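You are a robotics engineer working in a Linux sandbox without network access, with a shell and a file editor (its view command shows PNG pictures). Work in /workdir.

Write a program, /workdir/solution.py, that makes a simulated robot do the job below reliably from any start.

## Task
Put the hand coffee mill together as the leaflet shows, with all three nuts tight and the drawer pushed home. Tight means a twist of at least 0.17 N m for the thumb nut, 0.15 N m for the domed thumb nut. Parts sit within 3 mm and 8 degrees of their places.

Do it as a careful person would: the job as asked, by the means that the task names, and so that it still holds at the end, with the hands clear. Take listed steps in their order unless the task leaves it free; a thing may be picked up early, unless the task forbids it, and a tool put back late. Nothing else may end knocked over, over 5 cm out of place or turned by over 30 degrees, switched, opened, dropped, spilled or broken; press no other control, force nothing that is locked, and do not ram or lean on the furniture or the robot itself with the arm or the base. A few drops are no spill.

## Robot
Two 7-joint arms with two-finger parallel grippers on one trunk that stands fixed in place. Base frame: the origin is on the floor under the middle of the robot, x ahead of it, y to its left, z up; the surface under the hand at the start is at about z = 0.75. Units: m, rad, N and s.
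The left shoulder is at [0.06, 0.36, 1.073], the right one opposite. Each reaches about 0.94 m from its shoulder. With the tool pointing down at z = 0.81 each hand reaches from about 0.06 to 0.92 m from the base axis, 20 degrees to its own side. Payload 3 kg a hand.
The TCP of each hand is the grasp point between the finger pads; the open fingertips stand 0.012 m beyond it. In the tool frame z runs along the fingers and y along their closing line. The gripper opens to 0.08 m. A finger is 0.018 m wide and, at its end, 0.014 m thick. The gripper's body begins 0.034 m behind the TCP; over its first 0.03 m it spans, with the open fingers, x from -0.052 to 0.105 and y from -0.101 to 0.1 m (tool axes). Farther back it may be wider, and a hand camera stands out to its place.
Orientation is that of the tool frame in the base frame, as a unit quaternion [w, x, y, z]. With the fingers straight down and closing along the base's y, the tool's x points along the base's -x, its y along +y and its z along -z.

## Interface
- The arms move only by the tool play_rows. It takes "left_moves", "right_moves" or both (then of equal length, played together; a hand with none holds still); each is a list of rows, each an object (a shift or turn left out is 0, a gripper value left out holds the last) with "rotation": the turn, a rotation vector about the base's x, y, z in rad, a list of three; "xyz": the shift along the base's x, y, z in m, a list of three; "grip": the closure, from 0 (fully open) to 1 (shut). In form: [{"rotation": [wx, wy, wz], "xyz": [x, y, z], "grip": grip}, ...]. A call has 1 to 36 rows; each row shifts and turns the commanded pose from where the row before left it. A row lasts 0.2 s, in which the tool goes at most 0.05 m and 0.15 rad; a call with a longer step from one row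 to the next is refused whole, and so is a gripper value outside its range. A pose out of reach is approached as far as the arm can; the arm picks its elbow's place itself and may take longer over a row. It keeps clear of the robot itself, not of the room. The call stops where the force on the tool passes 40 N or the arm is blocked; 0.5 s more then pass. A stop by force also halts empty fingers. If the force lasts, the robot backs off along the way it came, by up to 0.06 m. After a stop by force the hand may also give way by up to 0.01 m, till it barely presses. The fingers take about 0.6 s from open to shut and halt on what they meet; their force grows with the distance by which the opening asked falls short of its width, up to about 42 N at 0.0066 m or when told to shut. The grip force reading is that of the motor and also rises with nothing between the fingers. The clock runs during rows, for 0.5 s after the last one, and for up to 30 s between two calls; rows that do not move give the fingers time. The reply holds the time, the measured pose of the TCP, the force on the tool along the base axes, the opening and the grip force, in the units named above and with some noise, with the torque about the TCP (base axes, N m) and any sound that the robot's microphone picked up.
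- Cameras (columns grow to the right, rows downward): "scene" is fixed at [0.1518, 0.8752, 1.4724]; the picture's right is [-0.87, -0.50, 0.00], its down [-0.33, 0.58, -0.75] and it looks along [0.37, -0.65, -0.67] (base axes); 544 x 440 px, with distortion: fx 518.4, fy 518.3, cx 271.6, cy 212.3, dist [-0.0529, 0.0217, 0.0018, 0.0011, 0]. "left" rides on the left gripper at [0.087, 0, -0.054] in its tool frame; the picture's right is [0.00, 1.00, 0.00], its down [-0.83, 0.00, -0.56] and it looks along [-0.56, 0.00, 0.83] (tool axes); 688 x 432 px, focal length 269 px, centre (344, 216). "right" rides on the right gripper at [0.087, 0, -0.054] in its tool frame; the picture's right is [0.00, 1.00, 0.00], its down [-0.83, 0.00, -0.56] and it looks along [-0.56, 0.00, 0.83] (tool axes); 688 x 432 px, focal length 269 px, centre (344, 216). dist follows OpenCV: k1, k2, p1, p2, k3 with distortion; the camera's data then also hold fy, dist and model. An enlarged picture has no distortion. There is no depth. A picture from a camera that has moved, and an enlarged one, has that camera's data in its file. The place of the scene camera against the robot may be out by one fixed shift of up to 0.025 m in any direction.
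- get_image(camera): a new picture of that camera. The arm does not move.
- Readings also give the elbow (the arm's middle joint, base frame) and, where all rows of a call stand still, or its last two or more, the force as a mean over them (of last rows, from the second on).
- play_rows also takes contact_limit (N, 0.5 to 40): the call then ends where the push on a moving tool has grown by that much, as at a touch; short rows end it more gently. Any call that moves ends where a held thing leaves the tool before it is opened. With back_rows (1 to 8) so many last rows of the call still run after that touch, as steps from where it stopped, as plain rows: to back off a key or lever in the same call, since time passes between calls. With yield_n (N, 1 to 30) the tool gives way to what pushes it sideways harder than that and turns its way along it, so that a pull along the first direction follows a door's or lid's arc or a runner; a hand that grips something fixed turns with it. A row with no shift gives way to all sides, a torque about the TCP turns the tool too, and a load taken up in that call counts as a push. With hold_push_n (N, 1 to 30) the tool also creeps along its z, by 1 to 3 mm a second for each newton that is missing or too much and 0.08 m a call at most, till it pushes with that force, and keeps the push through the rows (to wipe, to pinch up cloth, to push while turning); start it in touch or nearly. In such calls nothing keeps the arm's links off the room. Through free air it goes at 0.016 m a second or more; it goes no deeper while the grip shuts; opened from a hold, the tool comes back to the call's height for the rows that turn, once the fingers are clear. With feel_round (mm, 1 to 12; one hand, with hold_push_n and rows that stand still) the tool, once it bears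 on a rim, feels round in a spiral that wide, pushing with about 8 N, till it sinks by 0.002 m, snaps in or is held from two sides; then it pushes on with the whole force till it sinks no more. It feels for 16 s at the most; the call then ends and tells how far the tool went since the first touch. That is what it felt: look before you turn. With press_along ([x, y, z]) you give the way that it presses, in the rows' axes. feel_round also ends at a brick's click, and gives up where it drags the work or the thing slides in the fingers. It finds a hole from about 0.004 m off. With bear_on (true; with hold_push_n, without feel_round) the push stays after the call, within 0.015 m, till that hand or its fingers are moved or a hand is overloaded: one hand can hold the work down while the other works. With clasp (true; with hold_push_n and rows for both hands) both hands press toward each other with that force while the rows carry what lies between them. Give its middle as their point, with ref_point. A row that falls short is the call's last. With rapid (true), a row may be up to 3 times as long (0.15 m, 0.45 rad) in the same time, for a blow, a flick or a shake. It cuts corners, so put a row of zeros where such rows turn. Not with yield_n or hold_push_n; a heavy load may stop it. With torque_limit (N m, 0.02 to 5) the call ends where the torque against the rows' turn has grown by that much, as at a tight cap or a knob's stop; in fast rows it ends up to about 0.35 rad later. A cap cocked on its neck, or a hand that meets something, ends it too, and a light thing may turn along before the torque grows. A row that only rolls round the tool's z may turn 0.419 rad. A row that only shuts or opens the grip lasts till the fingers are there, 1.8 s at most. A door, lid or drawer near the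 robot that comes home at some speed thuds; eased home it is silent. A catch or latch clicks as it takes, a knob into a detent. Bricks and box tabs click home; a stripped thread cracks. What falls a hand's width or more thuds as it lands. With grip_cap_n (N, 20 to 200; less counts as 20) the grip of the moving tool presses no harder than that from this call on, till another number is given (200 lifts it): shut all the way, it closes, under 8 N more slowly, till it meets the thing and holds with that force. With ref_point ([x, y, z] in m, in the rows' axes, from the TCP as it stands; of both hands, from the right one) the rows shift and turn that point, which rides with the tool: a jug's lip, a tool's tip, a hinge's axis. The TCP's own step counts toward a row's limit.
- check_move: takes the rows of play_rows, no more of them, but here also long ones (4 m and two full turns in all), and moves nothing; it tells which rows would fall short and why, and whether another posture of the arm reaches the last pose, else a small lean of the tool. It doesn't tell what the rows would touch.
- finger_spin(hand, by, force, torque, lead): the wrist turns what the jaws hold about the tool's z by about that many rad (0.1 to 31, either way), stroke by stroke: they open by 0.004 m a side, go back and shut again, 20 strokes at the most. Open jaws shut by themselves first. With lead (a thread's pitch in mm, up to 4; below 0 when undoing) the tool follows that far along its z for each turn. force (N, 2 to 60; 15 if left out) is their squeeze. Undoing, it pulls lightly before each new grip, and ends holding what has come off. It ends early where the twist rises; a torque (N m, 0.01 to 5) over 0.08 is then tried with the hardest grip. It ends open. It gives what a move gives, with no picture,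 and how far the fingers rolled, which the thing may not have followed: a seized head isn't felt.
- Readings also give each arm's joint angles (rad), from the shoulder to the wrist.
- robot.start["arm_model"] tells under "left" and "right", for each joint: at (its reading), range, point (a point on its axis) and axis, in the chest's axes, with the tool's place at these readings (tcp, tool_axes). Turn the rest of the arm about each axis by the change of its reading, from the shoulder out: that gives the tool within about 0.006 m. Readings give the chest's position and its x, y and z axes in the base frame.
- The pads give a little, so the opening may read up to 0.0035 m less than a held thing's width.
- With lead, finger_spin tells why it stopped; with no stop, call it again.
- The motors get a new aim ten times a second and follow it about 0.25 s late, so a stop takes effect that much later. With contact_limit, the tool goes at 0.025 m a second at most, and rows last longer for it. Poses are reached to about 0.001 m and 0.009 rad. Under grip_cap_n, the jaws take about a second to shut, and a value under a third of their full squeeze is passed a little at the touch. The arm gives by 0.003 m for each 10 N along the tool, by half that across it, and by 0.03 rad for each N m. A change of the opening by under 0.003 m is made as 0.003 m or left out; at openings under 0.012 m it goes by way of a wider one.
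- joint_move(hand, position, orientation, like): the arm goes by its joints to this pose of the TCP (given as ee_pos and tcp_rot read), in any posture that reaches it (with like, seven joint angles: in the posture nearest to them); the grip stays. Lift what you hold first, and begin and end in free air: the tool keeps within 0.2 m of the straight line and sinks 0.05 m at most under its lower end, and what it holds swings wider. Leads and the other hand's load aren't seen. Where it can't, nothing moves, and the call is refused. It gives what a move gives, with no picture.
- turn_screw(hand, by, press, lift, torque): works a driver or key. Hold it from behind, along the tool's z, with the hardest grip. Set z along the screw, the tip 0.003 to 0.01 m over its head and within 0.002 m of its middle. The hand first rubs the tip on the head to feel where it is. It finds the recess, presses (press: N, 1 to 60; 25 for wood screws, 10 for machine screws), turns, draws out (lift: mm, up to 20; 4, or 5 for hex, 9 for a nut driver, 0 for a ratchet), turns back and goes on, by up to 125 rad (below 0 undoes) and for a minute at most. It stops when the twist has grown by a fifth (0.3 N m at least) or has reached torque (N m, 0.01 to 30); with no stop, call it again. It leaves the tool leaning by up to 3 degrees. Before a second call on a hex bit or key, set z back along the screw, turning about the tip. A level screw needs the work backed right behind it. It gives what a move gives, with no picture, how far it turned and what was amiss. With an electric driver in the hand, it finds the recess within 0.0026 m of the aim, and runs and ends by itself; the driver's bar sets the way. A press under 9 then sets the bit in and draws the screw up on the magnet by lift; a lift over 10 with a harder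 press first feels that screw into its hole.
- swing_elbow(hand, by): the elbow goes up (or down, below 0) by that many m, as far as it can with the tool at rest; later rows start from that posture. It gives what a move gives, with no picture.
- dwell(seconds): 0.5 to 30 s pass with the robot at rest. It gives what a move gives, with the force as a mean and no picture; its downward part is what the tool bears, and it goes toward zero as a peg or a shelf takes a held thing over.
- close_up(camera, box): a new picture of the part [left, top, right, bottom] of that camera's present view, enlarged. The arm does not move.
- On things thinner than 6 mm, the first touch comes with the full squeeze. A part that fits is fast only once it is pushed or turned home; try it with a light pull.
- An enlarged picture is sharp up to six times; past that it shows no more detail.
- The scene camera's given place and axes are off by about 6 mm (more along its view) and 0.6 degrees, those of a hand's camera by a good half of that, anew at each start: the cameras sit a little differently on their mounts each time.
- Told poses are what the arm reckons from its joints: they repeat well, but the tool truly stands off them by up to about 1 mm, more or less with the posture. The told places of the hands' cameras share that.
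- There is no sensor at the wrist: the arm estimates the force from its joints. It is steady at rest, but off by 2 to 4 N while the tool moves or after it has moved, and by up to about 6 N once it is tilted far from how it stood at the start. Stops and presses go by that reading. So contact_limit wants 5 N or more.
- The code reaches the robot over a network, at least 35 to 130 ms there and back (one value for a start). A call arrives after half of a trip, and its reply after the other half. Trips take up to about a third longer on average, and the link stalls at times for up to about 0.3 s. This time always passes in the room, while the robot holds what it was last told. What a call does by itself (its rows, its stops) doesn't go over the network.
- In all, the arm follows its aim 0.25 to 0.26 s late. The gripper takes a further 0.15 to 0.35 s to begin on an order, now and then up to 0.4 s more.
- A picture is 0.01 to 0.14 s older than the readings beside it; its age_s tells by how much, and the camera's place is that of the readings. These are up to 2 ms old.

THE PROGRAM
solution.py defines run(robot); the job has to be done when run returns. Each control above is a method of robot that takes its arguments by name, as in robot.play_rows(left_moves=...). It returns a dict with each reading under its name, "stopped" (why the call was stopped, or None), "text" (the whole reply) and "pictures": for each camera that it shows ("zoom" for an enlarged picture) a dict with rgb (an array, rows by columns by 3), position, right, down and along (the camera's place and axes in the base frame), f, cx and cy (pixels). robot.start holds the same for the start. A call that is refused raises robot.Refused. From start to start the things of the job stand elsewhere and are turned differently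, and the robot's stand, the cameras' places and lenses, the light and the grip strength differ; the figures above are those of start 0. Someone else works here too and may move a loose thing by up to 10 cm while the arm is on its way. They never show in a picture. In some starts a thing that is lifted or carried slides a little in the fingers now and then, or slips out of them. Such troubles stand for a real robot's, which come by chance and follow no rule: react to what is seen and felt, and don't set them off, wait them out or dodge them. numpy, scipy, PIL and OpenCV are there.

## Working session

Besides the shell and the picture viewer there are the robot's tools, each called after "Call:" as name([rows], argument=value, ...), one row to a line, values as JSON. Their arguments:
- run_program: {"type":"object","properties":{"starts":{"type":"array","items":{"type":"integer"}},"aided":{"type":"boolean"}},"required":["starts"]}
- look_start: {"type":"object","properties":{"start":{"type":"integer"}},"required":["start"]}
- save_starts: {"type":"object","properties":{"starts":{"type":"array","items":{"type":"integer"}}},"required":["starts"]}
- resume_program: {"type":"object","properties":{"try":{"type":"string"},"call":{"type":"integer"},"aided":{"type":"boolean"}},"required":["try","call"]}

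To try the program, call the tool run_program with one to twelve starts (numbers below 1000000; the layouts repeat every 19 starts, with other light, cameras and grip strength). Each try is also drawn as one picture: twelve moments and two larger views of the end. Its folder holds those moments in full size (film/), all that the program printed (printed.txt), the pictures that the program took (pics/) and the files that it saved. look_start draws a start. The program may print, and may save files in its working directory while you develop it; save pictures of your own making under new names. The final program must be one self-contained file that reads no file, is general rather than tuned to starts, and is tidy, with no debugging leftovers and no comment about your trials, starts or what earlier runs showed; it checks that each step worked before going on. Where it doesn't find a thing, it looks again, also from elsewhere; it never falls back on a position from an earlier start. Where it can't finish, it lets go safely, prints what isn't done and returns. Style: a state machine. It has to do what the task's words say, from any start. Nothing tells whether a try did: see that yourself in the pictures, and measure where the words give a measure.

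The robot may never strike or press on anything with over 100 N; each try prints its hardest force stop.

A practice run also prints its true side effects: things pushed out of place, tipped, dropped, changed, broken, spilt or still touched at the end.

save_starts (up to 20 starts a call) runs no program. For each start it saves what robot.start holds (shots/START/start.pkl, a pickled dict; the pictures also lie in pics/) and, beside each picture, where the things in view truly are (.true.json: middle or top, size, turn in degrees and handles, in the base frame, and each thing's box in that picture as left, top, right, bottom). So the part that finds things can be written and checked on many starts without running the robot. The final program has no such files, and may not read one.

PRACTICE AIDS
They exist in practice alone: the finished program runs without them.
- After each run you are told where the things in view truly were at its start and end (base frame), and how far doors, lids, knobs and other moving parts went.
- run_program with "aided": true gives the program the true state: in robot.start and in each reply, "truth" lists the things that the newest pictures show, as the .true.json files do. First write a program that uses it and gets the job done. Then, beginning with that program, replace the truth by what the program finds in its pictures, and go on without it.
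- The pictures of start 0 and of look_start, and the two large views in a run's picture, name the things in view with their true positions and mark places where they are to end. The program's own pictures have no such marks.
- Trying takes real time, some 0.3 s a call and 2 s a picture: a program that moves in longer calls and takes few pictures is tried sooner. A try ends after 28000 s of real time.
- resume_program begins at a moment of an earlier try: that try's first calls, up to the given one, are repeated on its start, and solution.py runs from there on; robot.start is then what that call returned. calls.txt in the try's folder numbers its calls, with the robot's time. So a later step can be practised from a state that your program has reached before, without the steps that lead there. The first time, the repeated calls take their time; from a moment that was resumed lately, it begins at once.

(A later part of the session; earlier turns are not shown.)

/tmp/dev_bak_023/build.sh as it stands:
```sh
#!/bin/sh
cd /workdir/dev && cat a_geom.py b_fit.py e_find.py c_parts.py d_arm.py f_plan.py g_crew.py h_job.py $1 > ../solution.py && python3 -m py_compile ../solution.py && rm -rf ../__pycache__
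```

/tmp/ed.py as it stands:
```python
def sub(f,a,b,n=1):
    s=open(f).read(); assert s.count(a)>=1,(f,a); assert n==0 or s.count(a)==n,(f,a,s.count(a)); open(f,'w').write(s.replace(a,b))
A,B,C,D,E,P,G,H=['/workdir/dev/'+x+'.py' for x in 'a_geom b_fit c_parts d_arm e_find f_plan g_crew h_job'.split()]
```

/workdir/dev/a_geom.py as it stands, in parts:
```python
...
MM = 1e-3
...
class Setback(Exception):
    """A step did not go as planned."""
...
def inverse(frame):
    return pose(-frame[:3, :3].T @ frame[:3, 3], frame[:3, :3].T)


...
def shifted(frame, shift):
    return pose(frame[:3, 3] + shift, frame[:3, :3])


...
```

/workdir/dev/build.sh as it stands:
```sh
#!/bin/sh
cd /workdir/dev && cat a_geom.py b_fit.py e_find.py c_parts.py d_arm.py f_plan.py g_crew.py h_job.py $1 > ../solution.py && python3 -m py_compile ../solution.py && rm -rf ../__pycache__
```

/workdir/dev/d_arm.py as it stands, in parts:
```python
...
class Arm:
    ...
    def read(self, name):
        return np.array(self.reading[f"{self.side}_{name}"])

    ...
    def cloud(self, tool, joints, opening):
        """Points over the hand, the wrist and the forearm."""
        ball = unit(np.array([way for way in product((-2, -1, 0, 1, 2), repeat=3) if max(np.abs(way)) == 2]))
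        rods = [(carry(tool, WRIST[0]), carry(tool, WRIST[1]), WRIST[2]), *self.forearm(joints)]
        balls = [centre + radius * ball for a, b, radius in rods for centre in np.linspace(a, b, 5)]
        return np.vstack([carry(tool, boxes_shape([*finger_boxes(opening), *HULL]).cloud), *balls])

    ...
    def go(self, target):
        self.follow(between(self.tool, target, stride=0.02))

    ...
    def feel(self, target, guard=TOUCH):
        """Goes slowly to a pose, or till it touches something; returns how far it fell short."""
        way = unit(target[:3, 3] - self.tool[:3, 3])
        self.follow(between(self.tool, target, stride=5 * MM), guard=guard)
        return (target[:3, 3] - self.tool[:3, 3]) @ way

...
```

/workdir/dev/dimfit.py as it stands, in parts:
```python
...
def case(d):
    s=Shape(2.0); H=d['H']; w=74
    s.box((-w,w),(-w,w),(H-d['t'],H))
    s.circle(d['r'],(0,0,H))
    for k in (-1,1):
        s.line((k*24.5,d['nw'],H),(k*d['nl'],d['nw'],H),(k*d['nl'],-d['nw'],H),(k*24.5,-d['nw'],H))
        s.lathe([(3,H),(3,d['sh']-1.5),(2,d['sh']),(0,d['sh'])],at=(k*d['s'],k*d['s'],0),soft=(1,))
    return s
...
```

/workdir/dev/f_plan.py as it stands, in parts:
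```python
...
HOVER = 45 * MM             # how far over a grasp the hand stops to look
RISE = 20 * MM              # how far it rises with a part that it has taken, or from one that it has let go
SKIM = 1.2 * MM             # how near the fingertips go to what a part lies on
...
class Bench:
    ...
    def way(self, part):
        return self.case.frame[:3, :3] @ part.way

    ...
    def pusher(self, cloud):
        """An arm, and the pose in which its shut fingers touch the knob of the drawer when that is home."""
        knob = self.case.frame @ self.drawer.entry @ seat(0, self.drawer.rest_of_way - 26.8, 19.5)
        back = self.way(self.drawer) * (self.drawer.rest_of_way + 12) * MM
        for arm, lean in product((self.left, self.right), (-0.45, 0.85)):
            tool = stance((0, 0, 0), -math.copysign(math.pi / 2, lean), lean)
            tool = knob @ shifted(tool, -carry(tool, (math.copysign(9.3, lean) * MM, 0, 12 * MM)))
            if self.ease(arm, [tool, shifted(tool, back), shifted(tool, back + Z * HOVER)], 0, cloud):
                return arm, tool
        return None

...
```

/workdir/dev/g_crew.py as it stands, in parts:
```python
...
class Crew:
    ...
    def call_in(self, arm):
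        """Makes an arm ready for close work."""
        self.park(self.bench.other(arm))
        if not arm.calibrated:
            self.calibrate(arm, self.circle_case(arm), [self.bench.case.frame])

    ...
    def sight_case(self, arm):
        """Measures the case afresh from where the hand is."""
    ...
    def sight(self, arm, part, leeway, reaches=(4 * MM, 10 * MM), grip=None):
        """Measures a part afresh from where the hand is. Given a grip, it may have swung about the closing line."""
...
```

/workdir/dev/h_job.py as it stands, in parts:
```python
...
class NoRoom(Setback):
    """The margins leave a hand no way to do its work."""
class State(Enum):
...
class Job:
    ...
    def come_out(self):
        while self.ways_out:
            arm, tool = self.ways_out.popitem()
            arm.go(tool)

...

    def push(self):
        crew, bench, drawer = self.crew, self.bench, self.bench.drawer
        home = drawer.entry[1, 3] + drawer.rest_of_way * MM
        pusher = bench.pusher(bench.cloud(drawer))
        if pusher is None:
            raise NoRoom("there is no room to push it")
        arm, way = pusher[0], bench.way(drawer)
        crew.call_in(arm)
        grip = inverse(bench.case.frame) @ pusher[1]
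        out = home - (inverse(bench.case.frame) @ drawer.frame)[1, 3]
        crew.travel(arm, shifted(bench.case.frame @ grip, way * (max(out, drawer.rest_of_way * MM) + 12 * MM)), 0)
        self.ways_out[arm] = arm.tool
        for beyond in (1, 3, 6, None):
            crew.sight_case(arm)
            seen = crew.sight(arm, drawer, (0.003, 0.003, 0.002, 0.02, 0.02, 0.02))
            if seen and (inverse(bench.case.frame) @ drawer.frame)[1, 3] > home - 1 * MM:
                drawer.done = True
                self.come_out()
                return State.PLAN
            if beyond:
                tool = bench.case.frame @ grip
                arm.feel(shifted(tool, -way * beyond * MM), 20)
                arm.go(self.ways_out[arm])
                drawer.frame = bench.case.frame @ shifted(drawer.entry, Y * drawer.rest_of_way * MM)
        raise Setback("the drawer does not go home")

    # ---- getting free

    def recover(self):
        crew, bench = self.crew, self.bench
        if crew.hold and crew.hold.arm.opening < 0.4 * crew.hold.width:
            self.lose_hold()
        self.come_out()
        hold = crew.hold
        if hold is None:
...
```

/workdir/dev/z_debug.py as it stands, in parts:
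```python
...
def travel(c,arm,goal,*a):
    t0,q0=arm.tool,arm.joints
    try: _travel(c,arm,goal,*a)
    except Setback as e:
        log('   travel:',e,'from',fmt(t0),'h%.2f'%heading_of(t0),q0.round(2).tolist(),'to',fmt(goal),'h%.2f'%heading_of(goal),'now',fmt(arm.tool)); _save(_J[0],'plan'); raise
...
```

```bash
cd /workdir; cat dev/d_arm.py
```

```text
# --------------------------------------------------------------------------- the arms

DOWN = np.diag([-1.0, 1.0, -1.0])
CAMERA = pose((0.0866, 0, -0.0539), turn(-Y * 0.5975) @ turn(Z * math.pi / 2))
SPAN = 0.08                 # the widest opening
TOUCH = 8                   # the push, in N, at which a guarded move stops

# The hand as boxes (lowest corner, highest corner) in the tool's axes, and the wrist behind it as a rod.
BODY = np.array([[(-22, -101, -60), (22, 101, -34)], [(-32, -104, -125), (32, 104, -60)],
                 [(-52, -25, -90), (-22, 25, -45)]]) * MM
CAMERA_BOXES = np.array([[(70, -16, -72), (106, 16, -35)], [(22, -8, -100), (70, 8, -62)]]) * MM
HULL = np.vstack([BODY, CAMERA_BOXES])
HULL_CORNERS = np.vstack([list(product(*box.T)) for box in HULL])
FINGER = np.array([[(-9.3, 0, -6.6), (9.3, 14.5, 12)], [(-10.5, 7, -16), (10.5, 21, -6.6)],
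                   [(-10.8, 12, -34), (10.8, 28, -16)]]) * MM
WRIST = (-0.15 * Z, -0.23 * Z, 0.052)


class Dropped(Setback):
    """What the hand held has left it."""


class Refused(Setback):
    """The robot would not take a call."""


class Blocked(Setback):
    """An arm was stopped on its way."""


def stance(position, heading, lean=0.0):
    """A tool pose with a level closing line. With heading 0 the camera is on the robot's side of the hand;
    a lean above 0 raises the camera."""
    return pose(position, turn(Z * heading) @ turn(Y * lean) @ DOWN)


def heading_of(tool):
    return math.atan2(-tool[0, 1], tool[1, 1])


def tip_drop(lean):
    """How far the lowest corner of a finger lies under the TCP."""
    return (12 * math.cos(lean) + 8 * abs(math.sin(lean))) * MM


def finger_boxes(opening):
    finger = FINGER + Y * opening / 2
    return np.vstack([finger, np.sort(finger * (1, -1, 1), axis=1)])


def boxes_shape(boxes):
    shape = Shape(3.0)
    for box in boxes:
        shape.box(*box.T / MM, edges=False)
    return shape


def gap_to_boxes(points, boxes, enough=0.03):
    """The least distance from any of the points to any of the boxes, up to enough; below 0 inside one."""
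    points = points[((points > boxes[:, 0].min(0) - enough) & (points < boxes[:, 1].max(0) + enough)).all(1)]
    for low, high in boxes:
        out = np.maximum(low - points, points - high)
        inmost = np.maximum(np.maximum(out[:, 0], out[:, 1]), out[:, 2])
        near = inmost < enough
        gaps = np.linalg.norm(np.maximum(out[near], 0), axis=1) + np.minimum(inmost[near], 0)
        enough = gaps.min(initial=enough)
    return enough


def gap_to_rod(points, a, b, radius):
    share = np.clip((points - a) @ (b - a) / ((b - a) @ (b - a)), 0, 1)
    return np.linalg.norm(points - a - np.outer(share, b - a), axis=1).min(initial=1.0) - radius


def room(tool, opening, cloud, finger_weight=3):
    """How near the hand comes to the table and to a cloud; a gap at the fingers counts for more."""
    cloud = cloud[cloud[:, 2] > min(tool[2, 3], carry(tool, HULL_CORNERS)[:, 2].min()) - 0.045]
    cloud = carry(inverse(tool), cloud[((cloud - carry(tool, -0.1 * Z)) ** 2).sum(1) < 0.22 ** 2])
    return min(finger_weight * gap_to_boxes(cloud, finger_boxes(opening)), gap_to_boxes(cloud, HULL),
               gap_to_rod(cloud, *WRIST), carry(tool, HULL_CORNERS)[:, 2].min() - TABLE)


def between(start, end, swing=None, stride=0.04):
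    """Poses along a straight way, the last of them its end; swing is the change of heading."""
    if swing is None:
        swing = wrap(heading_of(end) - heading_of(start))
    shift, rest = end[:3, 3] - start[:3, 3], turn_between(start, turn(-Z * swing) @ end[:3, :3])
    count = math.ceil(max(np.linalg.norm(shift) / stride, (abs(swing) + np.linalg.norm(rest)) / 0.135, 1))
    return [pose(start[:3, 3] + s * shift, turn(Z * s * swing) @ turn(s * rest) @ start[:3, :3])
            for s in np.arange(1, count + 1) / count]


class Arm:
    """One arm: its readings, its joints' geometry, its camera, and the calls that move it."""

    def __init__(self, robot, side):
        self.robot, self.side = robot, side
        self.reading = robot.start
        model = robot.start["arm_model"][side]
        chest = pose(robot.start["chest position"], np.array(robot.start["chest axes"]).T)
        self.rest, self.limits = np.array(model["at"]), np.array(model["range"])
        self.pivots, self.axes = carry(chest, model["point"]), unit(np.array(model["axis"]) @ chest[:3, :3].T)
        self.handed = np.sign(self.axes[0, 2])      # the two arms are mirror images
        self.tool_at_rest = self.tool
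        self.parking = stance((0.35, 0.55 if side == "left" else -0.45, 1.15), 0)
        self.mount = np.eye(4)          # the camera's true pose in the axes of its told pose
        self.calibrated = False
        self.white = self.view(robot.start["pictures"][side]).white

    # ---- readings

    def read(self, name):
        return np.array(self.reading[f"{self.side}_{name}"])

    @property
    def tool(self):
        w, x, y, z = self.read("tcp_rot")
        return pose(self.read("ee_pos"), Rotation.from_quat([x, y, z, w]).as_matrix())

    @property
    def joints(self):
        return self.read("joint angles")

    @property
    def opening(self):
        return float(self.read("opening"))

    # ---- geometry

    def links(self, joints):
        """The tool's pose, and each joint's place and axis, at these angles."""
        rotation, shift, pivots, axes = np.eye(3), np.zeros(3), [], []
        for pivot, axis, angle in zip(self.pivots, self.axes, joints - self.rest):
            pivots.append(rotation @ pivot + shift)
            axes.append(rotation @ axis)
            rotation = rotation @ turn(axis * angle)
            shift = pivots[-1] - rotation @ pivot
        return pose(shift, rotation) @ self.tool_at_rest, np.array(pivots), np.array(axes)

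    def bearing(self, position):
        x, y, _ = position - self.pivots[0]
        return math.atan2(y, x)

    def stretch(self, tool):
        """From the shoulder to the wrist, at a tool pose."""
        return carry(tool, -0.207 * Z) - self.pivots[0]

    def within_reach(self, tool, *reached):
        """A tool pose, drawn toward the shoulder if it stretches the arm both far and more than some others do."""
        out, most = self.stretch(tool), max(0.79, *(np.linalg.norm(self.stretch(one)) for one in reached))
        return shifted(tool, -unit(out) * max(np.linalg.norm(out) - most, 0))

    def slack(self, joints):
        """How far the joints are from their limits, and the elbow from being straight."""
        return min((joints - self.limits[:, 0]).min(), (self.limits[:, 1] - joints).min(), joints[3] - 0.5)

    def droop(self, joints):
        """By what angle the elbow has swung from its highest place round the line from shoulder to wrist."""
        shoulder, elbow, wrist = self.links(joints)[1][[0, 3, 4]]
        return math.acos(np.clip(unit(np.cross(wrist - shoulder, Z)) @ unit(np.cross(wrist - shoulder, elbow - shoulder)), -1, 1))

    def _approach(self, target, joints, upright=0.0):
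        """The joint angles one least step nearer to a tool pose, and how far off the tool was before it."""
        tool, pivots, axes = self.links(joints)
        error = np.r_[target[:3, 3] - tool[:3, 3], 0.3 * turn_between(tool, target)]
        jacobian = np.vstack([np.cross(axes, tool[:3, 3] - pivots).T, 0.3 * axes.T])
        wish = -upright * joints * (np.arange(7) == 2)
        step = wish + jacobian.T @ np.linalg.solve(jacobian @ jacobian.T + 1e-5 * np.eye(6), error - jacobian @ wish)
        return joints + step / max(1, np.abs(step).max() / 0.5), np.linalg.norm(error)

    def solve(self, target):
        """Joint angles for a tool pose, elbow up and well inside the limits; None if there are none."""
        out = self.stretch(target)
        if np.linalg.norm(out) > 0.81:
            return None
        bearing, middle = math.atan2(out[1], out[0]), self.limits[6].mean()
        joints = np.array([self.handed * bearing, 0.2, 0, 2.0, 0, 1.0, self.handed * (bearing - heading_of(target))])
        for count in range(16):
            joints, error = self._approach(target, joints, 0.5)
            if count > 2 and error < 0.5 * MM:
                joints[6] = middle + wrap(joints[6] - middle)
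                return joints if self.slack(joints) > 0.2 and abs(joints[2]) < 0.7 and abs(joints[4]) < 1.7 else None
        return None

    def track(self, poses):
        """The joint angles that the arm will take along these poses; None if it cannot follow them freely."""
        joints = self.joints
        track = [joints]
        least = min(0.06, self.slack(joints) - 0.02)
        for target in poses:
            for _ in range(7):
                joints, error = self._approach(target, joints)
                if error < 2 * MM:
                    break
            if error > 2 * MM or self.slack(joints) < least:
                return None
            track.append(joints)
        return track

    def forearm(self, joints):
        """The forearm as rods (one end, other end, radius); it meets the wrist from one side."""
        _, pivots, axes = self.links(joints)
        wrist, back, side = pivots[4], -self.handed * axes[4], self.handed * axes[5]
        return [(wrist, wrist + 0.08 * side, 0.052), (wrist + 0.085 * side, wrist + 0.06 * side + 0.2 * back, 0.042),
                (wrist + 0.23 * back, pivots[3], 0.066)]

    def forearm_room(self, joints, cloud):
        cloud = cloud[cloud[:, 2] > TABLE + 0.04][::3]
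        return min(min(gap_to_rod(cloud, a, b, radius), min(a[2], b[2]) - radius - TABLE - 0.04)
                   for a, b, radius in self.forearm(joints))

    def cloud(self, tool, joints, opening):
        """Points over the hand, the wrist and the forearm."""
        ball = unit(np.array([way for way in product((-2, -1, 0, 1, 2), repeat=3) if max(np.abs(way)) == 2]))
        rods = [(carry(tool, WRIST[0]), carry(tool, WRIST[1]), WRIST[2]), *self.forearm(joints)]
        balls = [centre + radius * ball for a, b, radius in rods for centre in np.linspace(a, b, 5)]
        return np.vstack([carry(tool, boxes_shape([*finger_boxes(opening), *HULL]).cloud), *balls])

    # ---- calls

    def call(self, name, **arguments):
        try:
            reply = getattr(self.robot, name)(**arguments)
        except self.robot.Refused as refusal:
            raise Refused(f"{name} was refused: {refusal}")
        if f"{self.side}_ee_pos" in reply:
            self.reading = reply
        if "left the tool" in (reply.get("stopped") or ""):
            raise Dropped("the part slipped out of the fingers")
        return reply

    def play(self, rows, guard=None):
        """Plays rows. With a guard (N) a touch ends them quietly; otherwise any stop is a setback."""
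        options = {"contact_limit": guard} if guard else {}
        for first in range(0, len(rows), 36):
            stopped = self.call("play_rows", **{f"{self.side}_moves": rows[first:first + 36]}, **options)["stopped"]
            if stopped and guard:
                return
            if stopped:
                raise Blocked(f"the {self.side} arm was stopped: {stopped}")

    def follow(self, poses, opening=None, guard=None):
        poses = [self.tool, *poses]
        rows = [{"xyz": (b[:3, 3] - a[:3, 3]).tolist(), "rotation": turn_between(a, b).tolist()}
                for a, b in zip(poses[:-1], poses[1:])]
        if opening is not None:
            rows = rows or [{}]
            rows[len(rows) // 3].update(self.grip_row(opening))
        self.play(rows, guard)

    def go(self, target):
        self.follow(between(self.tool, target, stride=0.02))

    def shift(self, shift):
        self.go(shifted(self.tool, shift))

    def settle(self, target):
        """Goes to a pose nearby and takes up what the arm falls short of it."""
        for _ in range(3):
            if apart(self.tool, target) > 0.25 * MM or np.linalg.norm(turn_between(self.tool, target)) > 0.005:
                self.go(target)

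    def feel(self, target, guard=TOUCH):
        """Goes slowly to a pose, or till it touches something; returns how far it fell short."""
        way = unit(target[:3, 3] - self.tool[:3, 3])
        self.follow(between(self.tool, target, stride=5 * MM), guard=guard)
        return (target[:3, 3] - self.tool[:3, 3]) @ way

    def wriggle(self, target, way):
        """Presses along a way and feels round till the load sinks in; returns how far it then is from a pose."""
        self.call("play_rows", **{f"{self.side}_moves": [{}, {}]}, hold_push_n=TOUCH, feel_round=3, press_along=way.tolist())
        return (target[:3, 3] - self.tool[:3, 3]) @ way

    def swing_to(self, target):
        joints = self.solve(target)
        if joints is None:
            raise Refused("the pose is out of reach")
        x, y, z, w = Rotation.from_matrix(target[:3, :3]).as_quat().tolist()
        self.call("joint_move", hand=self.side, position=target[:3, 3].tolist(), orientation=[w, x, y, z],
                  like=joints.tolist())

    def raise_elbow(self):
        if self.droop(self.joints) > 0.35:
            self.call("swing_elbow", hand=self.side, by=0.3)

    def stroke_rows(self, sweep, width, opening):
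        """Rows that grip a knurled head as hard as the fingers can, turn it clockwise, let go and turn back."""
        count = math.ceil(sweep / 0.38)
        there, back = ([{"rotation": [0, 0, way * sweep / count]}] * count for way in (-1, 1))
        return [self.grip_row(width - 7 * MM), *there, self.grip_row(opening), *back]

    def withstands(self, torque):
        """Whether the knurled head between the fingers takes this twist without turning on."""
        reply = self.call("finger_spin", hand=self.side, by=0.7, force=60, torque=torque, lead=PITCH / MM)
        if reply["stopped"] and "torque asked" not in reply["stopped"]:
            raise Setback(f"the stroke was stopped: {reply['stopped']}")
        return bool(reply["stopped"]) and abs(reply["fingers rolled"]) < 0.3

    @staticmethod
    def grip_row(opening):
        return {"grip": float(np.clip(1 - opening / SPAN, 0, 1))}

    def grip(self, opening):
        self.play([self.grip_row(opening)])

    def look(self, points=None):
        """A picture of the hand's camera, enlarged round the points if there are any."""
        if points is None:
            picture = self.call("get_image", camera=self.side)["pictures"][self.side]
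        else:
            lens = self.robot.start["pictures"][self.side]
            size = np.array(lens["rgb"].shape[1::-1])
            seen = carry(inverse(self.tool @ CAMERA @ self.mount), points)
            pixels = [lens["cx"], lens["cy"]] + lens["f"] * seen[:, :2] / np.maximum(seen[:, 2:], 0.01)
            pixels = np.clip(pixels, 0, size)
            half = size / 2 * np.clip((np.ptp(pixels, axis=0) / size).max(), 1 / 6, 0.99)
            middle = np.clip((pixels.min(0) + pixels.max(0)) / 2, half, size - half)
            box = [int(round(edge)) for edge in (*(middle - half), *(middle + half))]
            picture = self.call("close_up", camera=self.side, box=box)["pictures"]["zoom"]
        return self.view(picture)

    def view(self, picture):
        view = View(picture, self.mount)
        view.screens = [(boxes_shape([*finger_boxes(self.opening), BODY[0]]), self.tool)]
        return view
```

```bash
cd /workdir; python3 - <<'E'
exec(open('/tmp/ed.py').read())
s=open(H).read()
a=s.index("    def push(self):"); b=s.index("    # ---- getting free")
new='''    def push(self):
        def out():
            return drawer.rest_of_way * MM - (inverse(bench.case.frame @ drawer.entry) @ drawer.frame)[1, 3]

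        def start():
            return shifted(bench.case.frame @ grip, bench.way(drawer) * (max(out(), drawer.rest_of_way * MM) + 12 * MM))

        crew, bench, drawer = self.crew, self.bench, self.bench.drawer
        arm, tool = bench.pusher(bench.cloud(drawer)) or (None, None)
        if arm is None:
            raise NoRoom("there is no room to push it")
        grip = inverse(bench.case.frame) @ tool
        crew.call_in(arm)
        for beyond in (1, 3, 6, None):
            crew.travel(arm, shifted(start(), Z * OUTLOOK), 0)
            crew.sight_case(arm)
            seen = crew.sight(arm, drawer, (0.003, 0.003, 0.002, 0.02, 0.02, 0.02))
            if seen and out() < 1 * MM:
                drawer.done = True
                return State.PLAN
            if beyond:
                arm.go(start())
                self.ways_out[arm] = arm.tool
                arm.feel(shifted(bench.case.frame @ grip, -bench.way(drawer) * beyond * MM), 20)
                self.come_out()
                drawer.frame = bench.case.frame @ shifted(drawer.entry, Y * drawer.rest_of_way * MM)
        drawer.known = drawer.mounted = seen
        raise Setback("the drawer does not go home")

'''
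open(H,'w').write(s[:a]+new+s[b:])
sub(P,"shifted(tool, back + Z * HOVER)], 0, cloud)","shifted(tool, back + Z * OUTLOOK)], 0, cloud)")
sub(P,"RISE = 20 * MM ","OUTLOOK = 90 * MM           # how far over the start of its push it has both the drawer and the case in view\nRISE = 20 * MM ")
E
sh dev/build.sh z_debug.py; cat dev/t9.py | head -70
```

```text
__name__='x'; exec(open('/workdir/dev/mock.py').read())
SETBACKS_A_STEP=1
_r=Bench.route; L=[0]
def route(b,arm,goal,opening,cloud,hold):
    w=_r(b,arm,goal,opening,cloud,hold); anyp=L[0]; L[0]=w is None
    if w is None and anyp:
        start=arm.tool; short=wrap(heading_of(goal)-heading_of(start))
        print('  no route',arm.side,fmt(start),'h%.2f'%heading_of(start),'->',fmt(goal),'h%.2f'%heading_of(goal),arm.joints.round(2),'solve',np.round(arm.solve(goal),2) if arm.solve(goal) is not None else None)
        for sw in (short,short-math.copysign(2*math.pi,short)):
            P=between(start,goal,sw,.03); q=arm.joints; out=None
            for i,t in enumerate(P):
                for _ in range(7): q,e=arm._approach(t,q)
                if e>.002 or arm.slack(q)<.06: out='fails at %d/%d e %.3f q %s'%(i,len(P),e,q.round(2)); break
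            print('     swing %.2f'%sw,out or 'tracks; end %s droop %.2f forearm %.3f'%(q.round(2),arm.droop(q),arm.forearm_room(q,cloud)))
    return w
Bench.route=route
_p=Job.plan
def plan(j):
    r=_p(j)
    if r is State.GRASP and not j.move.fitting: print('   ',j.step.name,':',j.move.hold.arm.side,j.move.hold.part.name,fmt(j.move.hold.part.frame)[:-10],'->',fmt(j.move.goal)[:-10])
    return r
Job.plan=plan
for k in map(int,sys.argv[1:]):
    try: dry(k)
    except AssertionError as e: print('ASSERT',k,e)
```

```bash
cd /workdir; export OMP_NUM_THREADS=1; (timeout 560 python3 dev/t9.py 0 1 2 3 4 5 6 7 8 9 > /tmp/a.txt 2>&1 &) ; timeout 560 python3 dev/t9.py 10 11 12 13 14 15 16 17 18 > /tmp/b.txt 2>&1; sleep 45; cat /tmp/a.txt /tmp/b.txt | grep -v "^    " | cut -c1-200
```

```text
The mill is put together.
== 0: 817 s, 187 calls, 131 pics, 1 jm, 7 se, cpu 36 {'views left': 4, ('things', 'ring burr', 'SEAT', 'left'): 1, ('things', 'domed nut', 'TIGHTEN', 'left'): 0, 'views right': 4}
The mill is put together.
== 1: 751 s, 164 calls, 111 pics, 1 jm, 5 se, cpu 26 {'views left': 4, ('things', 'ring burr', 'SEAT', 'left'): 1, ('things', 'domed nut', 'TIGHTEN', 'left'): 0}
The mill is put together.
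== 2: 852 s, 179 calls, 115 pics, 4 jm, 6 se, cpu 20 {'views left': 4, ('things', 'ring burr', 'SEAT', 'left'): 1, ('things', 'domed nut', 'TIGHTEN', 'left'): 0, 'views right': 4}
The mill is put together.
== 3: 842 s, 189 calls, 134 pics, 3 jm, 4 se, cpu 57 {'views left': 4, ('things', 'ring burr', 'SEAT', 'left'): 1, ('things', 'domed nut', 'TIGHTEN', 'left'): 0, 'views right': 4}
The mill is put together.
== 4: 794 s, 184 calls, 131 pics, 1 jm, 5 se, cpu 41 {'views left': 4, ('things', 'ring burr', 'SEAT', 'left'): 1, ('things', 'domed nut', 'TIGHTEN', 'left'): 0, 'views right': 4}
The mill is put together.
== 5: 788 s, 174 calls, 115 pics, 1 jm, 4 se, cpu 34 {'views left': 4, ('things', 'ring burr', 'SEAT', 'left'): 1, ('arm', 'domed nut', 'TIGHTEN', 'left'): 14, ('things', 'domed nut', 'TIGHTEN', 'left
The mill is put together.
== 6: 778 s, 175 calls, 118 pics, 0 jm, 5 se, cpu 35 {'views left': 4, ('things', 'ring burr', 'SEAT', 'left'): 1, ('things', 'domed nut', 'TIGHTEN', 'left'): 0}
The mill is put together.
== 7: 879 s, 199 calls, 138 pics, 3 jm, 4 se, cpu 95 {'views left': 4, ('things', 'ring burr', 'SEAT', 'left'): 1, ('things', 'domed nut', 'TIGHTEN', 'left'): 0, 'views right': 4}
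The mill is put together.
== 10: 891 s, 184 calls, 131 pics, 3 jm, 1 se, cpu 32 {'views left': 4, ('things', 'ring burr', 'SEAT', 'left'): 1, ('things', 'domed nut', 'TIGHTEN', 'left'): 0, 'views right': 4}
The mill is put together.
== 11: 819 s, 178 calls, 133 pics, 1 jm, 6 se, cpu 21 {'views left': 4, ('things', 'ring burr', 'SEAT', 'left'): 1, ('arm', 'domed nut', 'TIGHTEN', 'left'): 14, ('things', 'domed nut', 'TIGHTEN', 'lef
The mill is put together.
== 12: 802 s, 186 calls, 131 pics, 1 jm, 6 se, cpu 43 {'views left': 4, ('things', 'ring burr', 'SEAT', 'left'): 1, ('things', 'domed nut', 'TIGHTEN', 'left'): 0, 'views right': 4}
The mill is put together.
== 13: 882 s, 176 calls, 130 pics, 2 jm, 5 se, cpu 34 {'views left': 4, ('things', 'ring burr', 'SEAT', 'left'): 1, 'views right': 4, ('things', 'domed nut', 'TIGHTEN', 'left'): 0}
The mill is put together.
== 14: 873 s, 174 calls, 115 pics, 0 jm, 5 se, cpu 47 {'views left': 4, ('things', 'ring burr', 'SEAT', 'left'): 1, ('things', 'domed nut', 'TIGHTEN', 'left'): 0}
The mill is put together.
== 15: 831 s, 184 calls, 131 pics, 2 jm, 4 se, cpu 39 {'views left': 4, ('things', 'domed nut', 'TIGHTEN', 'left'): 0, 'views right': 4}
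The mill is put together.
== 16: 812 s, 185 calls, 131 pics, 1 jm, 5 se, cpu 41 {'views left': 4, ('things', 'ring burr', 'SEAT', 'left'): 1, ('things', 'domed nut', 'TIGHTEN', 'left'): 0, 'views right': 4}
The mill is put together.
== 17: 830 s, 174 calls, 130 pics, 1 jm, 3 se, cpu 33 {'views left': 4, ('things', 'ring burr', 'SEAT', 'left'): 1, ('things', 'domed nut', 'TIGHTEN', 'left'): 0, 'views right': 4}
The mill is put together.
== 18: 852 s, 196 calls, 126 pics, 1 jm, 8 se, cpu 44 {'views left': 4, ('things', 'ring burr', 'SEAT', 'left'): 1, 'views right': 4, ('things', 'domed nut', 'TIGHTEN', 'left'): 0}
```

Call:
run_program(starts=[81,82,83,84,85,86,87,88,89,90,91,92])

```text
start 81: the program ran to its end; ended at 949 s after 574 calls; force stops 0; side effects: none; picture: runs/031_start81/film.png
truly, at the start (base frame, m): mill case middle [0.617, 0.328, 0.802], turned 152.0 degrees; burr spindle middle [0.708, 0.544, 0.808], turned -82.0 degrees; ring burr middle [0.615, 0.507, 0.765], turned -117.0 degrees; hopper middle [0.535, 0.667, 0.777], turned -180.0 degrees; thrust collar middle [0.528, 0.469, 0.754], turned 42.0 degrees; crank middle [0.655, -0.032, 0.769], turned 22.0 degrees; grounds drawer middle [0.574, 0.121, 0.771], turned 131.0 degrees; thumb nut middle [0.709, 0.171, 0.759], turned -158.0 degrees; thumb nut middle [0.709, 0.039, 0.759], turned -53.0 degrees; domed thumb nut middle [0.452, 0.155, 0.76], turned -129.0 degrees; vanilla syrup middle [0.578, -0.115, 0.816], turned -84.0 degrees; mint syrup middle [0.508, -0.19, 0.816], turned -87.0 degrees; cherry syrup middle [0.668, -0.195, 0.816], turned -98.0 degrees
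truly, at the end (base frame, m): mill case middle [0.591, 0.327, 0.802], turned -166.0 degrees; burr spindle middle [0.59, 0.327, 0.862], turned -171.0 degrees; ring burr middle [0.59, 0.327, 0.832], turned -166.0 degrees; hopper middle [0.59, 0.327, 0.864], turned -121.0 degrees; thrust collar middle [0.589, 0.326, 0.895], turned -30.0 degrees; crank middle [0.546, 0.315, 0.918], turned -165.0 degrees; grounds drawer middle [0.586, 0.346, 0.783], turned -166.0 degrees; thumb nut middle [0.632, 0.398, 0.85], turned 32.0 degrees; thumb nut middle [0.549, 0.257, 0.85], turned -140.0 degrees; domed thumb nut middle [0.589, 0.327, 0.919], turned -45.0 degrees; syrup stand middle [0.563, -0.38, 0.767], turned -90.0 degrees
The mill is put together.

start 82: the program ran to its end; ended at 1035 s after 615 calls; force stops 0; side effects: none; picture: runs/031_start82/film.png
truly, at the start (base frame, m): mill case middle [0.637, 0.263, 0.802], turned 174.0 degrees; burr spindle middle [0.763, 0.351, 0.808], turned 81.0 degrees; ring burr middle [0.601, 0.442, 0.765], turned 147.0 degrees; hopper middle [0.658, 0.597, 0.777], turned 120.0 degrees; thrust collar middle [0.51, 0.36, 0.754], turned 87.0 degrees; crank middle [0.706, 0.038, 0.769], turned 77.0 degrees; grounds drawer middle [0.356, 0.166, 0.771], turned -57.0 degrees; thumb nut middle [0.427, 0.376, 0.759], turned 166.0 degrees; thumb nut middle [0.593, 0.109, 0.759], turned 106.0 degrees; domed thumb nut middle [0.483, 0.093, 0.76], turned -20.0 degrees; vanilla syrup middle [0.628, -0.165, 0.816], turned -84.0 degrees; mint syrup middle [0.558, -0.24, 0.816], turned -87.0 degrees
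truly, at the end (base frame, m): mill case middle [0.625, 0.252, 0.802], turned -171.0 degrees; burr spindle middle [0.625, 0.252, 0.862], turned -88.0 degrees; ring burr middle [0.625, 0.251, 0.832], turned -170.0 degrees; hopper middle [0.626, 0.252, 0.864], turned 54.0 degrees; thrust collar middle [0.626, 0.252, 0.895], turned -7.0 degrees; crank middle [0.582, 0.245, 0.918], turned -171.0 degrees; grounds drawer middle [0.622, 0.271, 0.783], turned -171.0 degrees; thumb nut middle [0.576, 0.185, 0.85], turned 95.0 degrees; thumb nut middle [0.673, 0.318, 0.85], turned -87.0 degrees; domed thumb nut middle [0.625, 0.252, 0.919], turned 54.0 degrees
The mill is put together.

start 83: the program ran to its end; ended at 1163 s after 652 calls; force stops 0; side effects: none; picture: runs/031_start83/film.png
truly, at the start (base frame, m): mill case middle [0.664, 0.305, 0.802], turned -91.0 degrees; burr spindle middle [0.491, 0.161, 0.808], turned 61.0 degrees; ring burr middle [0.405, 0.332, 0.765], turned 172.0 degrees; hopper middle [0.556, 0.62, 0.777], turned -159.0 degrees; thrust collar middle [0.493, 0.505, 0.754], turned 127.0 degrees; crank middle [0.602, 0.159, 0.769], turned 14.0 degrees; grounds drawer middle [0.536, 0.014, 0.771], turned -82.0 degrees; thumb nut middle [0.698, 0.181, 0.759], turned -101.0 degrees; thumb nut middle [0.532, 0.359, 0.759], turned 137.0 degrees; domed thumb nut middle [0.662, 0.425, 0.76], turned 1.0 degrees; vanilla syrup middle [0.578, -0.115, 0.816], turned -84.0 degrees; mint syrup middle [0.508, -0.19, 0.816], turned -87.0 degrees; cherry syrup middle [0.668, -0.195, 0.816], turned -98.0 degrees
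truly, at the end (base frame, m): mill case middle [0.62, 0.296, 0.802], turned -48.0 degrees; burr spindle middle [0.622, 0.296, 0.862], turned 125.0 degrees; ring burr middle [0.621, 0.296, 0.832], turned 133.0 degrees; hopper middle [0.622, 0.296, 0.864], turned 177.0 degrees; thrust collar middle [0.622, 0.296, 0.895], turned 89.0 degrees; crank middle [0.651, 0.263, 0.918], turned -49.0 degrees; grounds drawer middle [0.606, 0.283, 0.783], turned -48.0 degrees; thumb nut middle [0.539, 0.301, 0.85], turned 128.0 degrees; thumb nut middle [0.702, 0.292, 0.85], turned 71.0 degrees; domed thumb nut middle [0.622, 0.295, 0.919], turned -63.0 degrees; syrup stand middle [0.563, -0.38, 0.767], turned -90.0 degrees
The mill is put together.

start 84: the program ran to its end; ended at 1211 s after 711 calls; force stops 0; side effects: none; picture: runs/031_start84/film.png
truly, at the start (base frame, m): mill case middle [0.653, 0.28, 0.802], turned -175.0 degrees; burr spindle middle [0.664, 0.585, 0.808], turned 23.0 degrees; ring burr middle [0.4, 0.496, 0.765], turned -156.0 degrees; hopper middle [0.552, 0.527, 0.777], turned 106.0 degrees; thrust collar middle [0.392, 0.213, 0.754], turned -82.0 degrees; crank middle [0.74, 0.078, 0.769], turned -101.0 degrees; grounds drawer middle [0.571, 0.037, 0.771], turned -49.0 degrees; thumb nut middle [0.473, 0.291, 0.759], turned -128.0 degrees; thumb nut middle [0.868, 0.042, 0.759], turned 15.0 degrees; domed thumb nut middle [0.528, 0.368, 0.76], turned -127.0 degrees; vanilla syrup middle [0.578, -0.115, 0.816], turned -84.0 degrees; cherry syrup middle [0.668, -0.195, 0.816], turned -98.0 degrees; mint syrup middle [0.508, -0.19, 0.816], turned -87.0 degrees
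truly, at the end (base frame, m): mill case middle [0.503, 0.219, 0.802], turned -72.0 degrees; hopper middle [0.504, 0.217, 0.864], turned 153.0 degrees; grounds drawer middle [0.485, 0.212, 0.783], turned -72.0 degrees; thumb nut middle [0.576, 0.181, 0.85], turned -140.0 degrees; domed thumb nut middle [0.505, 0.216, 0.919], turned 47.0 degrees; syrup stand middle [0.563, -0.38, 0.767], turned -90.0 degrees
domed nut: no hand can get at it
The mill is put together.

start 85: the program ran to its end; ended at 937 s after 542 calls; force stops 0; side effects: none; picture: runs/031_start85/film.png
truly, at the start (base frame, m): mill case middle [0.723, 0.198, 0.802], turned 180.0 degrees; burr spindle middle [0.481, 0.362, 0.808], turned -2.0 degrees; ring burr middle [0.582, 0.101, 0.765], turned -14.0 degrees; hopper middle [0.735, 0.598, 0.777], turned -10.0 degrees; thrust collar middle [0.685, 0.444, 0.754], turned 11.0 degrees; crank middle [0.741, -0.005, 0.769], turned 42.0 degrees; grounds drawer middle [0.456, -0.057, 0.771], turned -168.0 degrees; thumb nut middle [0.531, 0.238, 0.759], turned 32.0 degrees; thumb nut middle [0.6, -0.035, 0.759], turned -155.0 degrees; domed thumb nut middle [0.72, 0.08, 0.76], turned 45.0 degrees; mint syrup middle [0.558, -0.24, 0.816], turned -87.0 degrees; vanilla syrup middle [0.628, -0.165, 0.816], turned -84.0 degrees
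truly, at the end (base frame, m): mill case middle [0.693, 0.198, 0.802], turned -148.0 degrees; burr spindle middle [0.693, 0.197, 0.862], turned 115.0 degrees; ring burr middle [0.694, 0.198, 0.832], turned -148.0 degrees; hopper middle [0.693, 0.198, 0.864], turned 77.0 degrees; thrust collar middle [0.693, 0.197, 0.895], turned -93.0 degrees; crank middle [0.655, 0.174, 0.918], turned -148.0 degrees; grounds drawer middle [0.682, 0.214, 0.783], turned -148.0 degrees; thumb nut middle [0.674, 0.118, 0.85], turned -93.0 degrees; thumb nut middle [0.712, 0.278, 0.85], turned 157.0 degrees; domed thumb nut middle [0.692, 0.197, 0.919], turned 23.0 degrees
The mill is put together.

start 86: the program ran to its end; ended at 1080 s after 632 calls; force stops 0; side effects: none; picture: runs/031_start86/film.png
truly, at the start (base frame, m): mill case middle [0.477, 0.32, 0.802], turned 66.0 degrees; burr spindle middle [0.635, 0.338, 0.808], turned 35.0 degrees; ring burr middle [0.578, 0.495, 0.765], turned 65.0 degrees; hopper middle [0.567, 0.638, 0.777], turned 164.0 degrees; thrust collar middle [0.697, 0.328, 0.754], turned 158.0 degrees; crank middle [0.634, 0.175, 0.769], turned -64.0 degrees; grounds drawer middle [0.532, 0.03, 0.771], turned -81.0 degrees; thumb nut middle [0.406, 0.469, 0.759], turned 98.0 degrees; thumb nut middle [0.418, 0.158, 0.759], turned -83.0 degrees; domed thumb nut middle [0.696, 0.057, 0.76], turned 70.0 degrees; vanilla syrup middle [0.578, -0.115, 0.816], turned -84.0 degrees; cherry syrup middle [0.668, -0.195, 0.816], turned -98.0 degrees; mint syrup middle [0.508, -0.19, 0.816], turned -87.0 degrees; mill leaflet middle [0.862, 0.224, 0.883], turned -91.0 degrees
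truly, at the end (base frame, m): mill case middle [0.468, 0.322, 0.802], turned 32.0 degrees; burr spindle middle [0.469, 0.323, 0.863], turned 26.0 degrees; ring burr middle [0.469, 0.323, 0.832], turned 32.0 degrees; hopper middle [0.469, 0.323, 0.864], turned 77.0 degrees; thrust collar middle [0.47, 0.323, 0.895], turned 167.0 degrees; crank middle [0.507, 0.348, 0.917], turned 33.0 degrees; grounds drawer middle [0.479, 0.306, 0.783], turned 32.0 degrees; thumb nut middle [0.449, 0.243, 0.85], turned 88.0 degrees; thumb nut middle [0.487, 0.402, 0.85], turned -16.0 degrees; domed thumb nut middle [0.47, 0.324, 0.919], turned 90.0 degrees; syrup stand middle [0.563, -0.38, 0.767], turned -90.0 degrees
The mill is put together.

start 87: the program ran to its end; ended at 1158 s after 668 calls; force stops 0; side effects: none; picture: runs/031_start87/film.png
truly, at the start (base frame, m): mill case middle [0.501, 0.2, 0.802], turned -36.0 degrees; burr spindle middle [0.661, 0.185, 0.808], turned -13.0 degrees; ring burr middle [0.548, 0.358, 0.765], turned 151.0 degrees; hopper middle [0.648, 0.518, 0.777], turned 3.0 degrees; thrust collar middle [0.444, 0.381, 0.754], turned -127.0 degrees; crank middle [0.788, 0.001, 0.769], turned -2.0 degrees; grounds drawer middle [0.584, -0.015, 0.771], turned -28.0 degrees; thumb nut middle [0.711, 0.08, 0.759], turned -140.0 degrees; thumb nut middle [0.722, 0.281, 0.759], turned -88.0 degrees; domed thumb nut middle [0.65, 0.269, 0.76], turned 163.0 degrees; vanilla syrup middle [0.628, -0.165, 0.816], turned -84.0 degrees; mint syrup middle [0.558, -0.24, 0.816], turned -87.0 degrees
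truly, at the end (base frame, m): mill case middle [0.498, 0.201, 0.802], turned -35.0 degrees; burr spindle middle [0.498, 0.201, 0.862], turned 139.0 degrees; ring burr middle [0.498, 0.2, 0.832], turned 145.0 degrees; hopper middle [0.498, 0.2, 0.864], turned 10.0 degrees; crank middle [0.535, 0.175, 0.918], turned -35.0 degrees; grounds drawer middle [0.486, 0.185, 0.783], turned -35.0 degrees; thumb nut middle [0.417, 0.187, 0.85], turned -163.0 degrees; thumb nut middle [0.579, 0.215, 0.85], turned -109.0 degrees
second thumb nut: the second thumb nut does not go home
The mill is put together.

start 88: the program ran to its end; ended at 798 s after 345 calls; force stops 0; side effects: mill ring on the floor; picture: runs/031_start88/film.png
truly, at the start (base frame, m): mill case middle [0.674, 0.265, 0.802], turned -91.0 degrees; burr spindle middle [0.66, 0.425, 0.808], turned -68.0 degrees; ring burr middle [0.517, 0.307, 0.765], turned 50.0 degrees; hopper middle [0.47, 0.475, 0.777], turned -114.0 degrees; thrust collar middle [0.595, 0.621, 0.754], turned 26.0 degrees; crank middle [0.562, 0.144, 0.769], turned -174.0 degrees; grounds drawer middle [0.575, -0.047, 0.771], turned -110.0 degrees; thumb nut middle [0.618, 0.053, 0.759], turned -152.0 degrees; thumb nut middle [0.378, 0.188, 0.759], turned -50.0 degrees; domed thumb nut middle [0.693, 0.153, 0.76], turned 162.0 degrees; vanilla syrup middle [0.628, -0.165, 0.816], turned -84.0 degrees; mint syrup middle [0.558, -0.24, 0.816], turned -87.0 degrees; cherry syrup middle [0.718, -0.245, 0.816], turned -98.0 degrees
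truly, at the end (base frame, m): mill case middle [0.645, 0.265, 0.802], turned -46.0 degrees; burr spindle middle [0.645, 0.264, 0.862], turned -83.0 degrees; hopper middle [0.47, 0.475, 0.777], turned -114.0 degrees; thrust collar middle [0.595, 0.621, 0.754], turned 26.0 degrees; crank middle [0.5, 0.119, 0.769], turned -174.0 degrees; grounds drawer middle [0.575, -0.047, 0.771], turned -110.0 degrees; thumb nut middle [0.618, 0.053, 0.759], turned -152.0 degrees; thumb nut middle [0.378, 0.188, 0.759], turned -50.0 degrees; domed thumb nut middle [0.38, 0.041, 0.76], turned 163.0 degrees; mint syrup middle [0.558, -0.24, 0.816], turned -87.0 degrees
ring burr: the part slipped out of the fingers
ring burr: no hand can get at it
ring burr: the ring burr is nowhere to be seen
ring burr: the ring burr is nowhere to be seen
ring burr: no hand can get at it
ring burr: the ring burr is nowhere to be seen
Not done: ring burr, hopper, first thumb nut, second thumb nut, collar, crank, domed nut, drawer.

start 89: the program ran to its end; ended at 1298 s after 640 calls; force stops 0; side effects: none; picture: runs/031_start89/film.png
truly, at the start (base frame, m): mill case middle [0.662, 0.209, 0.802], turned -88.0 degrees; burr spindle middle [0.678, 0.533, 0.808], turned 12.0 degrees; ring burr middle [0.489, 0.223, 0.765], turned 159.0 degrees; hopper middle [0.594, 0.47, 0.777], turned 91.0 degrees; thrust collar middle [0.538, 0.296, 0.754], turned 52.0 degrees; crank middle [0.731, 0.03, 0.769], turned 79.0 degrees; grounds drawer middle [0.518, 0.02, 0.771], turned -78.0 degrees; thumb nut middle [0.544, 0.112, 0.759], turned 34.0 degrees; thumb nut middle [0.541, 0.349, 0.759], turned -90.0 degrees; domed thumb nut middle [0.822, -0.082, 0.76], turned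 71.0 degrees; vanilla syrup middle [0.628, -0.165, 0.816], turned -84.0 degrees; mint syrup middle [0.558, -0.24, 0.816], turned -87.0 degrees; cherry syrup middle [0.718, -0.245, 0.816], turned -98.0 degrees
truly, at the end (base frame, m): mill case middle [0.655, 0.217, 0.802], turned -92.0 degrees; burr spindle middle [0.655, 0.216, 0.862], turned -19.0 degrees; ring burr middle [0.655, 0.217, 0.832], turned -91.0 degrees; hopper middle [0.655, 0.216, 0.864], turned 134.0 degrees; thrust collar middle [0.655, 0.217, 0.895], turned -40.0 degrees; crank middle [0.408, 0.161, 0.757], turned -83.0 degrees; grounds drawer middle [0.38, -0.101, 0.771], turned -78.0 degrees; thumb nut middle [0.711, 0.157, 0.85], turned 5.0 degrees; thumb nut middle [0.598, 0.276, 0.85], turned -125.0 degrees; domed thumb nut middle [0.822, -0.082, 0.76], turned 71.0 degrees
spindle: the spindle is nowhere to be seen
spindle: the spindle is nowhere to be seen
ring burr: the fingers did not close on the ring burr as they should
second thumb nut: the second thumb nut does not go home
crank: the crank does not sit in the fingers as it should
crank: no hand can get at it
crank: no hand can get at it
crank: no hand can get at it
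crank: no hand can get at it
crank: no hand can get at it
Not done: crank, domed nut, drawer.

start 90: the program ran to its end; ended at 950 s after 595 calls; force stops 0; side effects: none; picture: runs/031_start90/film.png
truly, at the start (base frame, m): mill case middle [0.663, 0.36, 0.802], turned -90.0 degrees; burr spindle middle [0.51, 0.443, 0.808], turned -137.0 degrees; ring burr middle [0.593, 0.218, 0.765], turned 131.0 degrees; hopper middle [0.62, 0.716, 0.777], turned 170.0 degrees; thrust collar middle [0.762, 0.514, 0.754], turned 95.0 degrees; crank middle [0.709, 0.212, 0.769], turned 165.0 degrees; grounds drawer middle [0.519, 0.042, 0.771], turned -180.0 degrees; thumb nut middle [0.496, 0.174, 0.759], turned 66.0 degrees; thumb nut middle [0.53, 0.371, 0.759], turned 117.0 degrees; domed thumb nut middle [0.424, 0.216, 0.76], turned 179.0 degrees; vanilla syrup middle [0.628, -0.065, 0.816], turned -84.0 degrees; mint syrup middle [0.558, -0.14, 0.816], turned -87.0 degrees; cherry syrup middle [0.718, -0.145, 0.816], turned -98.0 degrees
truly, at the end (base frame, m): mill case middle [0.664, 0.359, 0.802], turned -165.0 degrees; burr spindle middle [0.664, 0.36, 0.862], turned 9.0 degrees; ring burr middle [0.664, 0.36, 0.832], turned -165.0 degrees; hopper middle [0.664, 0.361, 0.864], turned -120.0 degrees; thrust collar middle [0.664, 0.36, 0.895], turned -71.0 degrees; crank middle [0.621, 0.349, 0.918], turned -165.0 degrees; grounds drawer middle [0.658, 0.378, 0.783], turned -165.0 degrees; thumb nut middle [0.623, 0.288, 0.85], turned -15.0 degrees; thumb nut middle [0.705, 0.43, 0.85], turned -61.0 degrees; domed thumb nut middle [0.663, 0.361, 0.919], turned -99.0 degrees
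The mill is put together.

start 91: the program ran to its end; ended at 799 s after 476 calls; force stops 0; side effects: none; picture: runs/031_start91/film.png
truly, at the start (base frame, m): mill case middle [0.5, 0.075, 0.802], turned 10.0 degrees; burr spindle middle [0.612, 0.435, 0.808], turned -81.0 degrees; ring burr middle [0.539, 0.229, 0.765], turned 129.0 degrees; hopper middle [0.62, 0.652, 0.777], turned 57.0 degrees; thrust collar middle [0.706, 0.502, 0.754], turned -3.0 degrees; crank middle [0.73, 0.273, 0.769], turned -178.0 degrees; grounds drawer middle [0.779, 0.018, 0.771], turned -156.0 degrees; thumb nut middle [0.543, 0.474, 0.759], turned -63.0 degrees; thumb nut middle [0.714, 0.325, 0.759], turned -61.0 degrees; domed thumb nut middle [0.547, 0.372, 0.76], turned -132.0 degrees; mint syrup middle [0.608, -0.19, 0.816], turned -87.0 degrees; vanilla syrup middle [0.678, -0.115, 0.816], turned -84.0 degrees; cherry syrup middle [0.768, -0.195, 0.816], turned -98.0 degrees
truly, at the end (base frame, m): mill case middle [0.497, 0.1, 0.802], turned -6.0 degrees; burr spindle middle [0.497, 0.1, 0.862], turned -88.0 degrees; ring burr middle [0.497, 0.1, 0.832], turned -5.0 degrees; hopper middle [0.498, 0.1, 0.864], turned 38.0 degrees; thrust collar middle [0.497, 0.1, 0.895], turned -10.0 degrees; crank middle [0.499, 0.054, 0.913], turned -88.0 degrees; grounds drawer middle [0.779, 0.018, 0.771], turned -156.0 degrees; thumb nut middle [0.433, 0.048, 0.85], turned -86.0 degrees; thumb nut middle [0.561, 0.151, 0.85], turned -85.0 degrees; domed thumb nut middle [0.498, 0.1, 0.925], turned -140.0 degrees
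domed nut: there is no room to stop the crank
domed nut: there is no room to stop the crank
domed nut: there is no room to stop the crank
domed nut: there is no room to stop the crank
domed nut: there is no room to stop the crank
domed nut: there is no room to stop the crank
Not done: domed nut, drawer.

start 92: the program ran to its end; ended at 1352 s after 754 calls; force stops 0; side effects: none; picture: runs/031_start92/film.png
truly, at the start (base frame, m): mill case middle [0.653, 0.303, 0.802], turned 76.0 degrees; burr spindle middle [0.355, 0.459, 0.808], turned -89.0 degrees; ring burr middle [0.497, 0.45, 0.765], turned 160.0 degrees; hopper middle [0.698, 0.569, 0.777], turned 93.0 degrees; thrust collar middle [0.567, 0.68, 0.754], turned -122.0 degrees; crank middle [0.475, 0.343, 0.769], turned 109.0 degrees; grounds drawer middle [0.453, 0.094, 0.771], turned 115.0 degrees; thumb nut middle [0.466, 0.243, 0.759], turned 15.0 degrees; thumb nut middle [0.364, 0.33, 0.759], turned -167.0 degrees; domed thumb nut middle [0.573, 0.139, 0.76], turned 171.0 degrees; vanilla syrup middle [0.578, -0.115, 0.816], turned -84.0 degrees; mint syrup middle [0.508, -0.19, 0.816], turned -87.0 degrees; cherry syrup middle [0.668, -0.195, 0.816], turned -98.0 degrees
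truly, at the end (base frame, m): mill case middle [0.621, 0.364, 0.802], turned -2.0 degrees; burr spindle middle [0.621, 0.364, 0.862], turned 171.0 degrees; ring burr middle [0.621, 0.363, 0.832], turned 178.0 degrees; hopper middle [0.621, 0.364, 0.864], turned 43.0 degrees; thrust collar middle [0.622, 0.363, 0.895], turned -123.0 degrees; crank middle [0.666, 0.362, 0.918], turned -2.0 degrees; grounds drawer middle [0.617, 0.284, 0.782], turned -4.0 degrees; thumb nut middle [0.561, 0.308, 0.85], turned 0.0 degrees; thumb nut middle [0.681, 0.42, 0.85], turned 176.0 degrees; domed thumb nut middle [0.622, 0.364, 0.919], turned -19.0 degrees; syrup stand middle [0.563, -0.38, 0.767], turned -90.0 degrees
drawer: the drawer does not sit in its place
drawer: the case is not where it was seen
drawer: the case is not where it was seen
drawer: the drawer does not go home
drawer: the drawer is nowhere to be seen
drawer: no hand can get at it
Not done: drawer.
```

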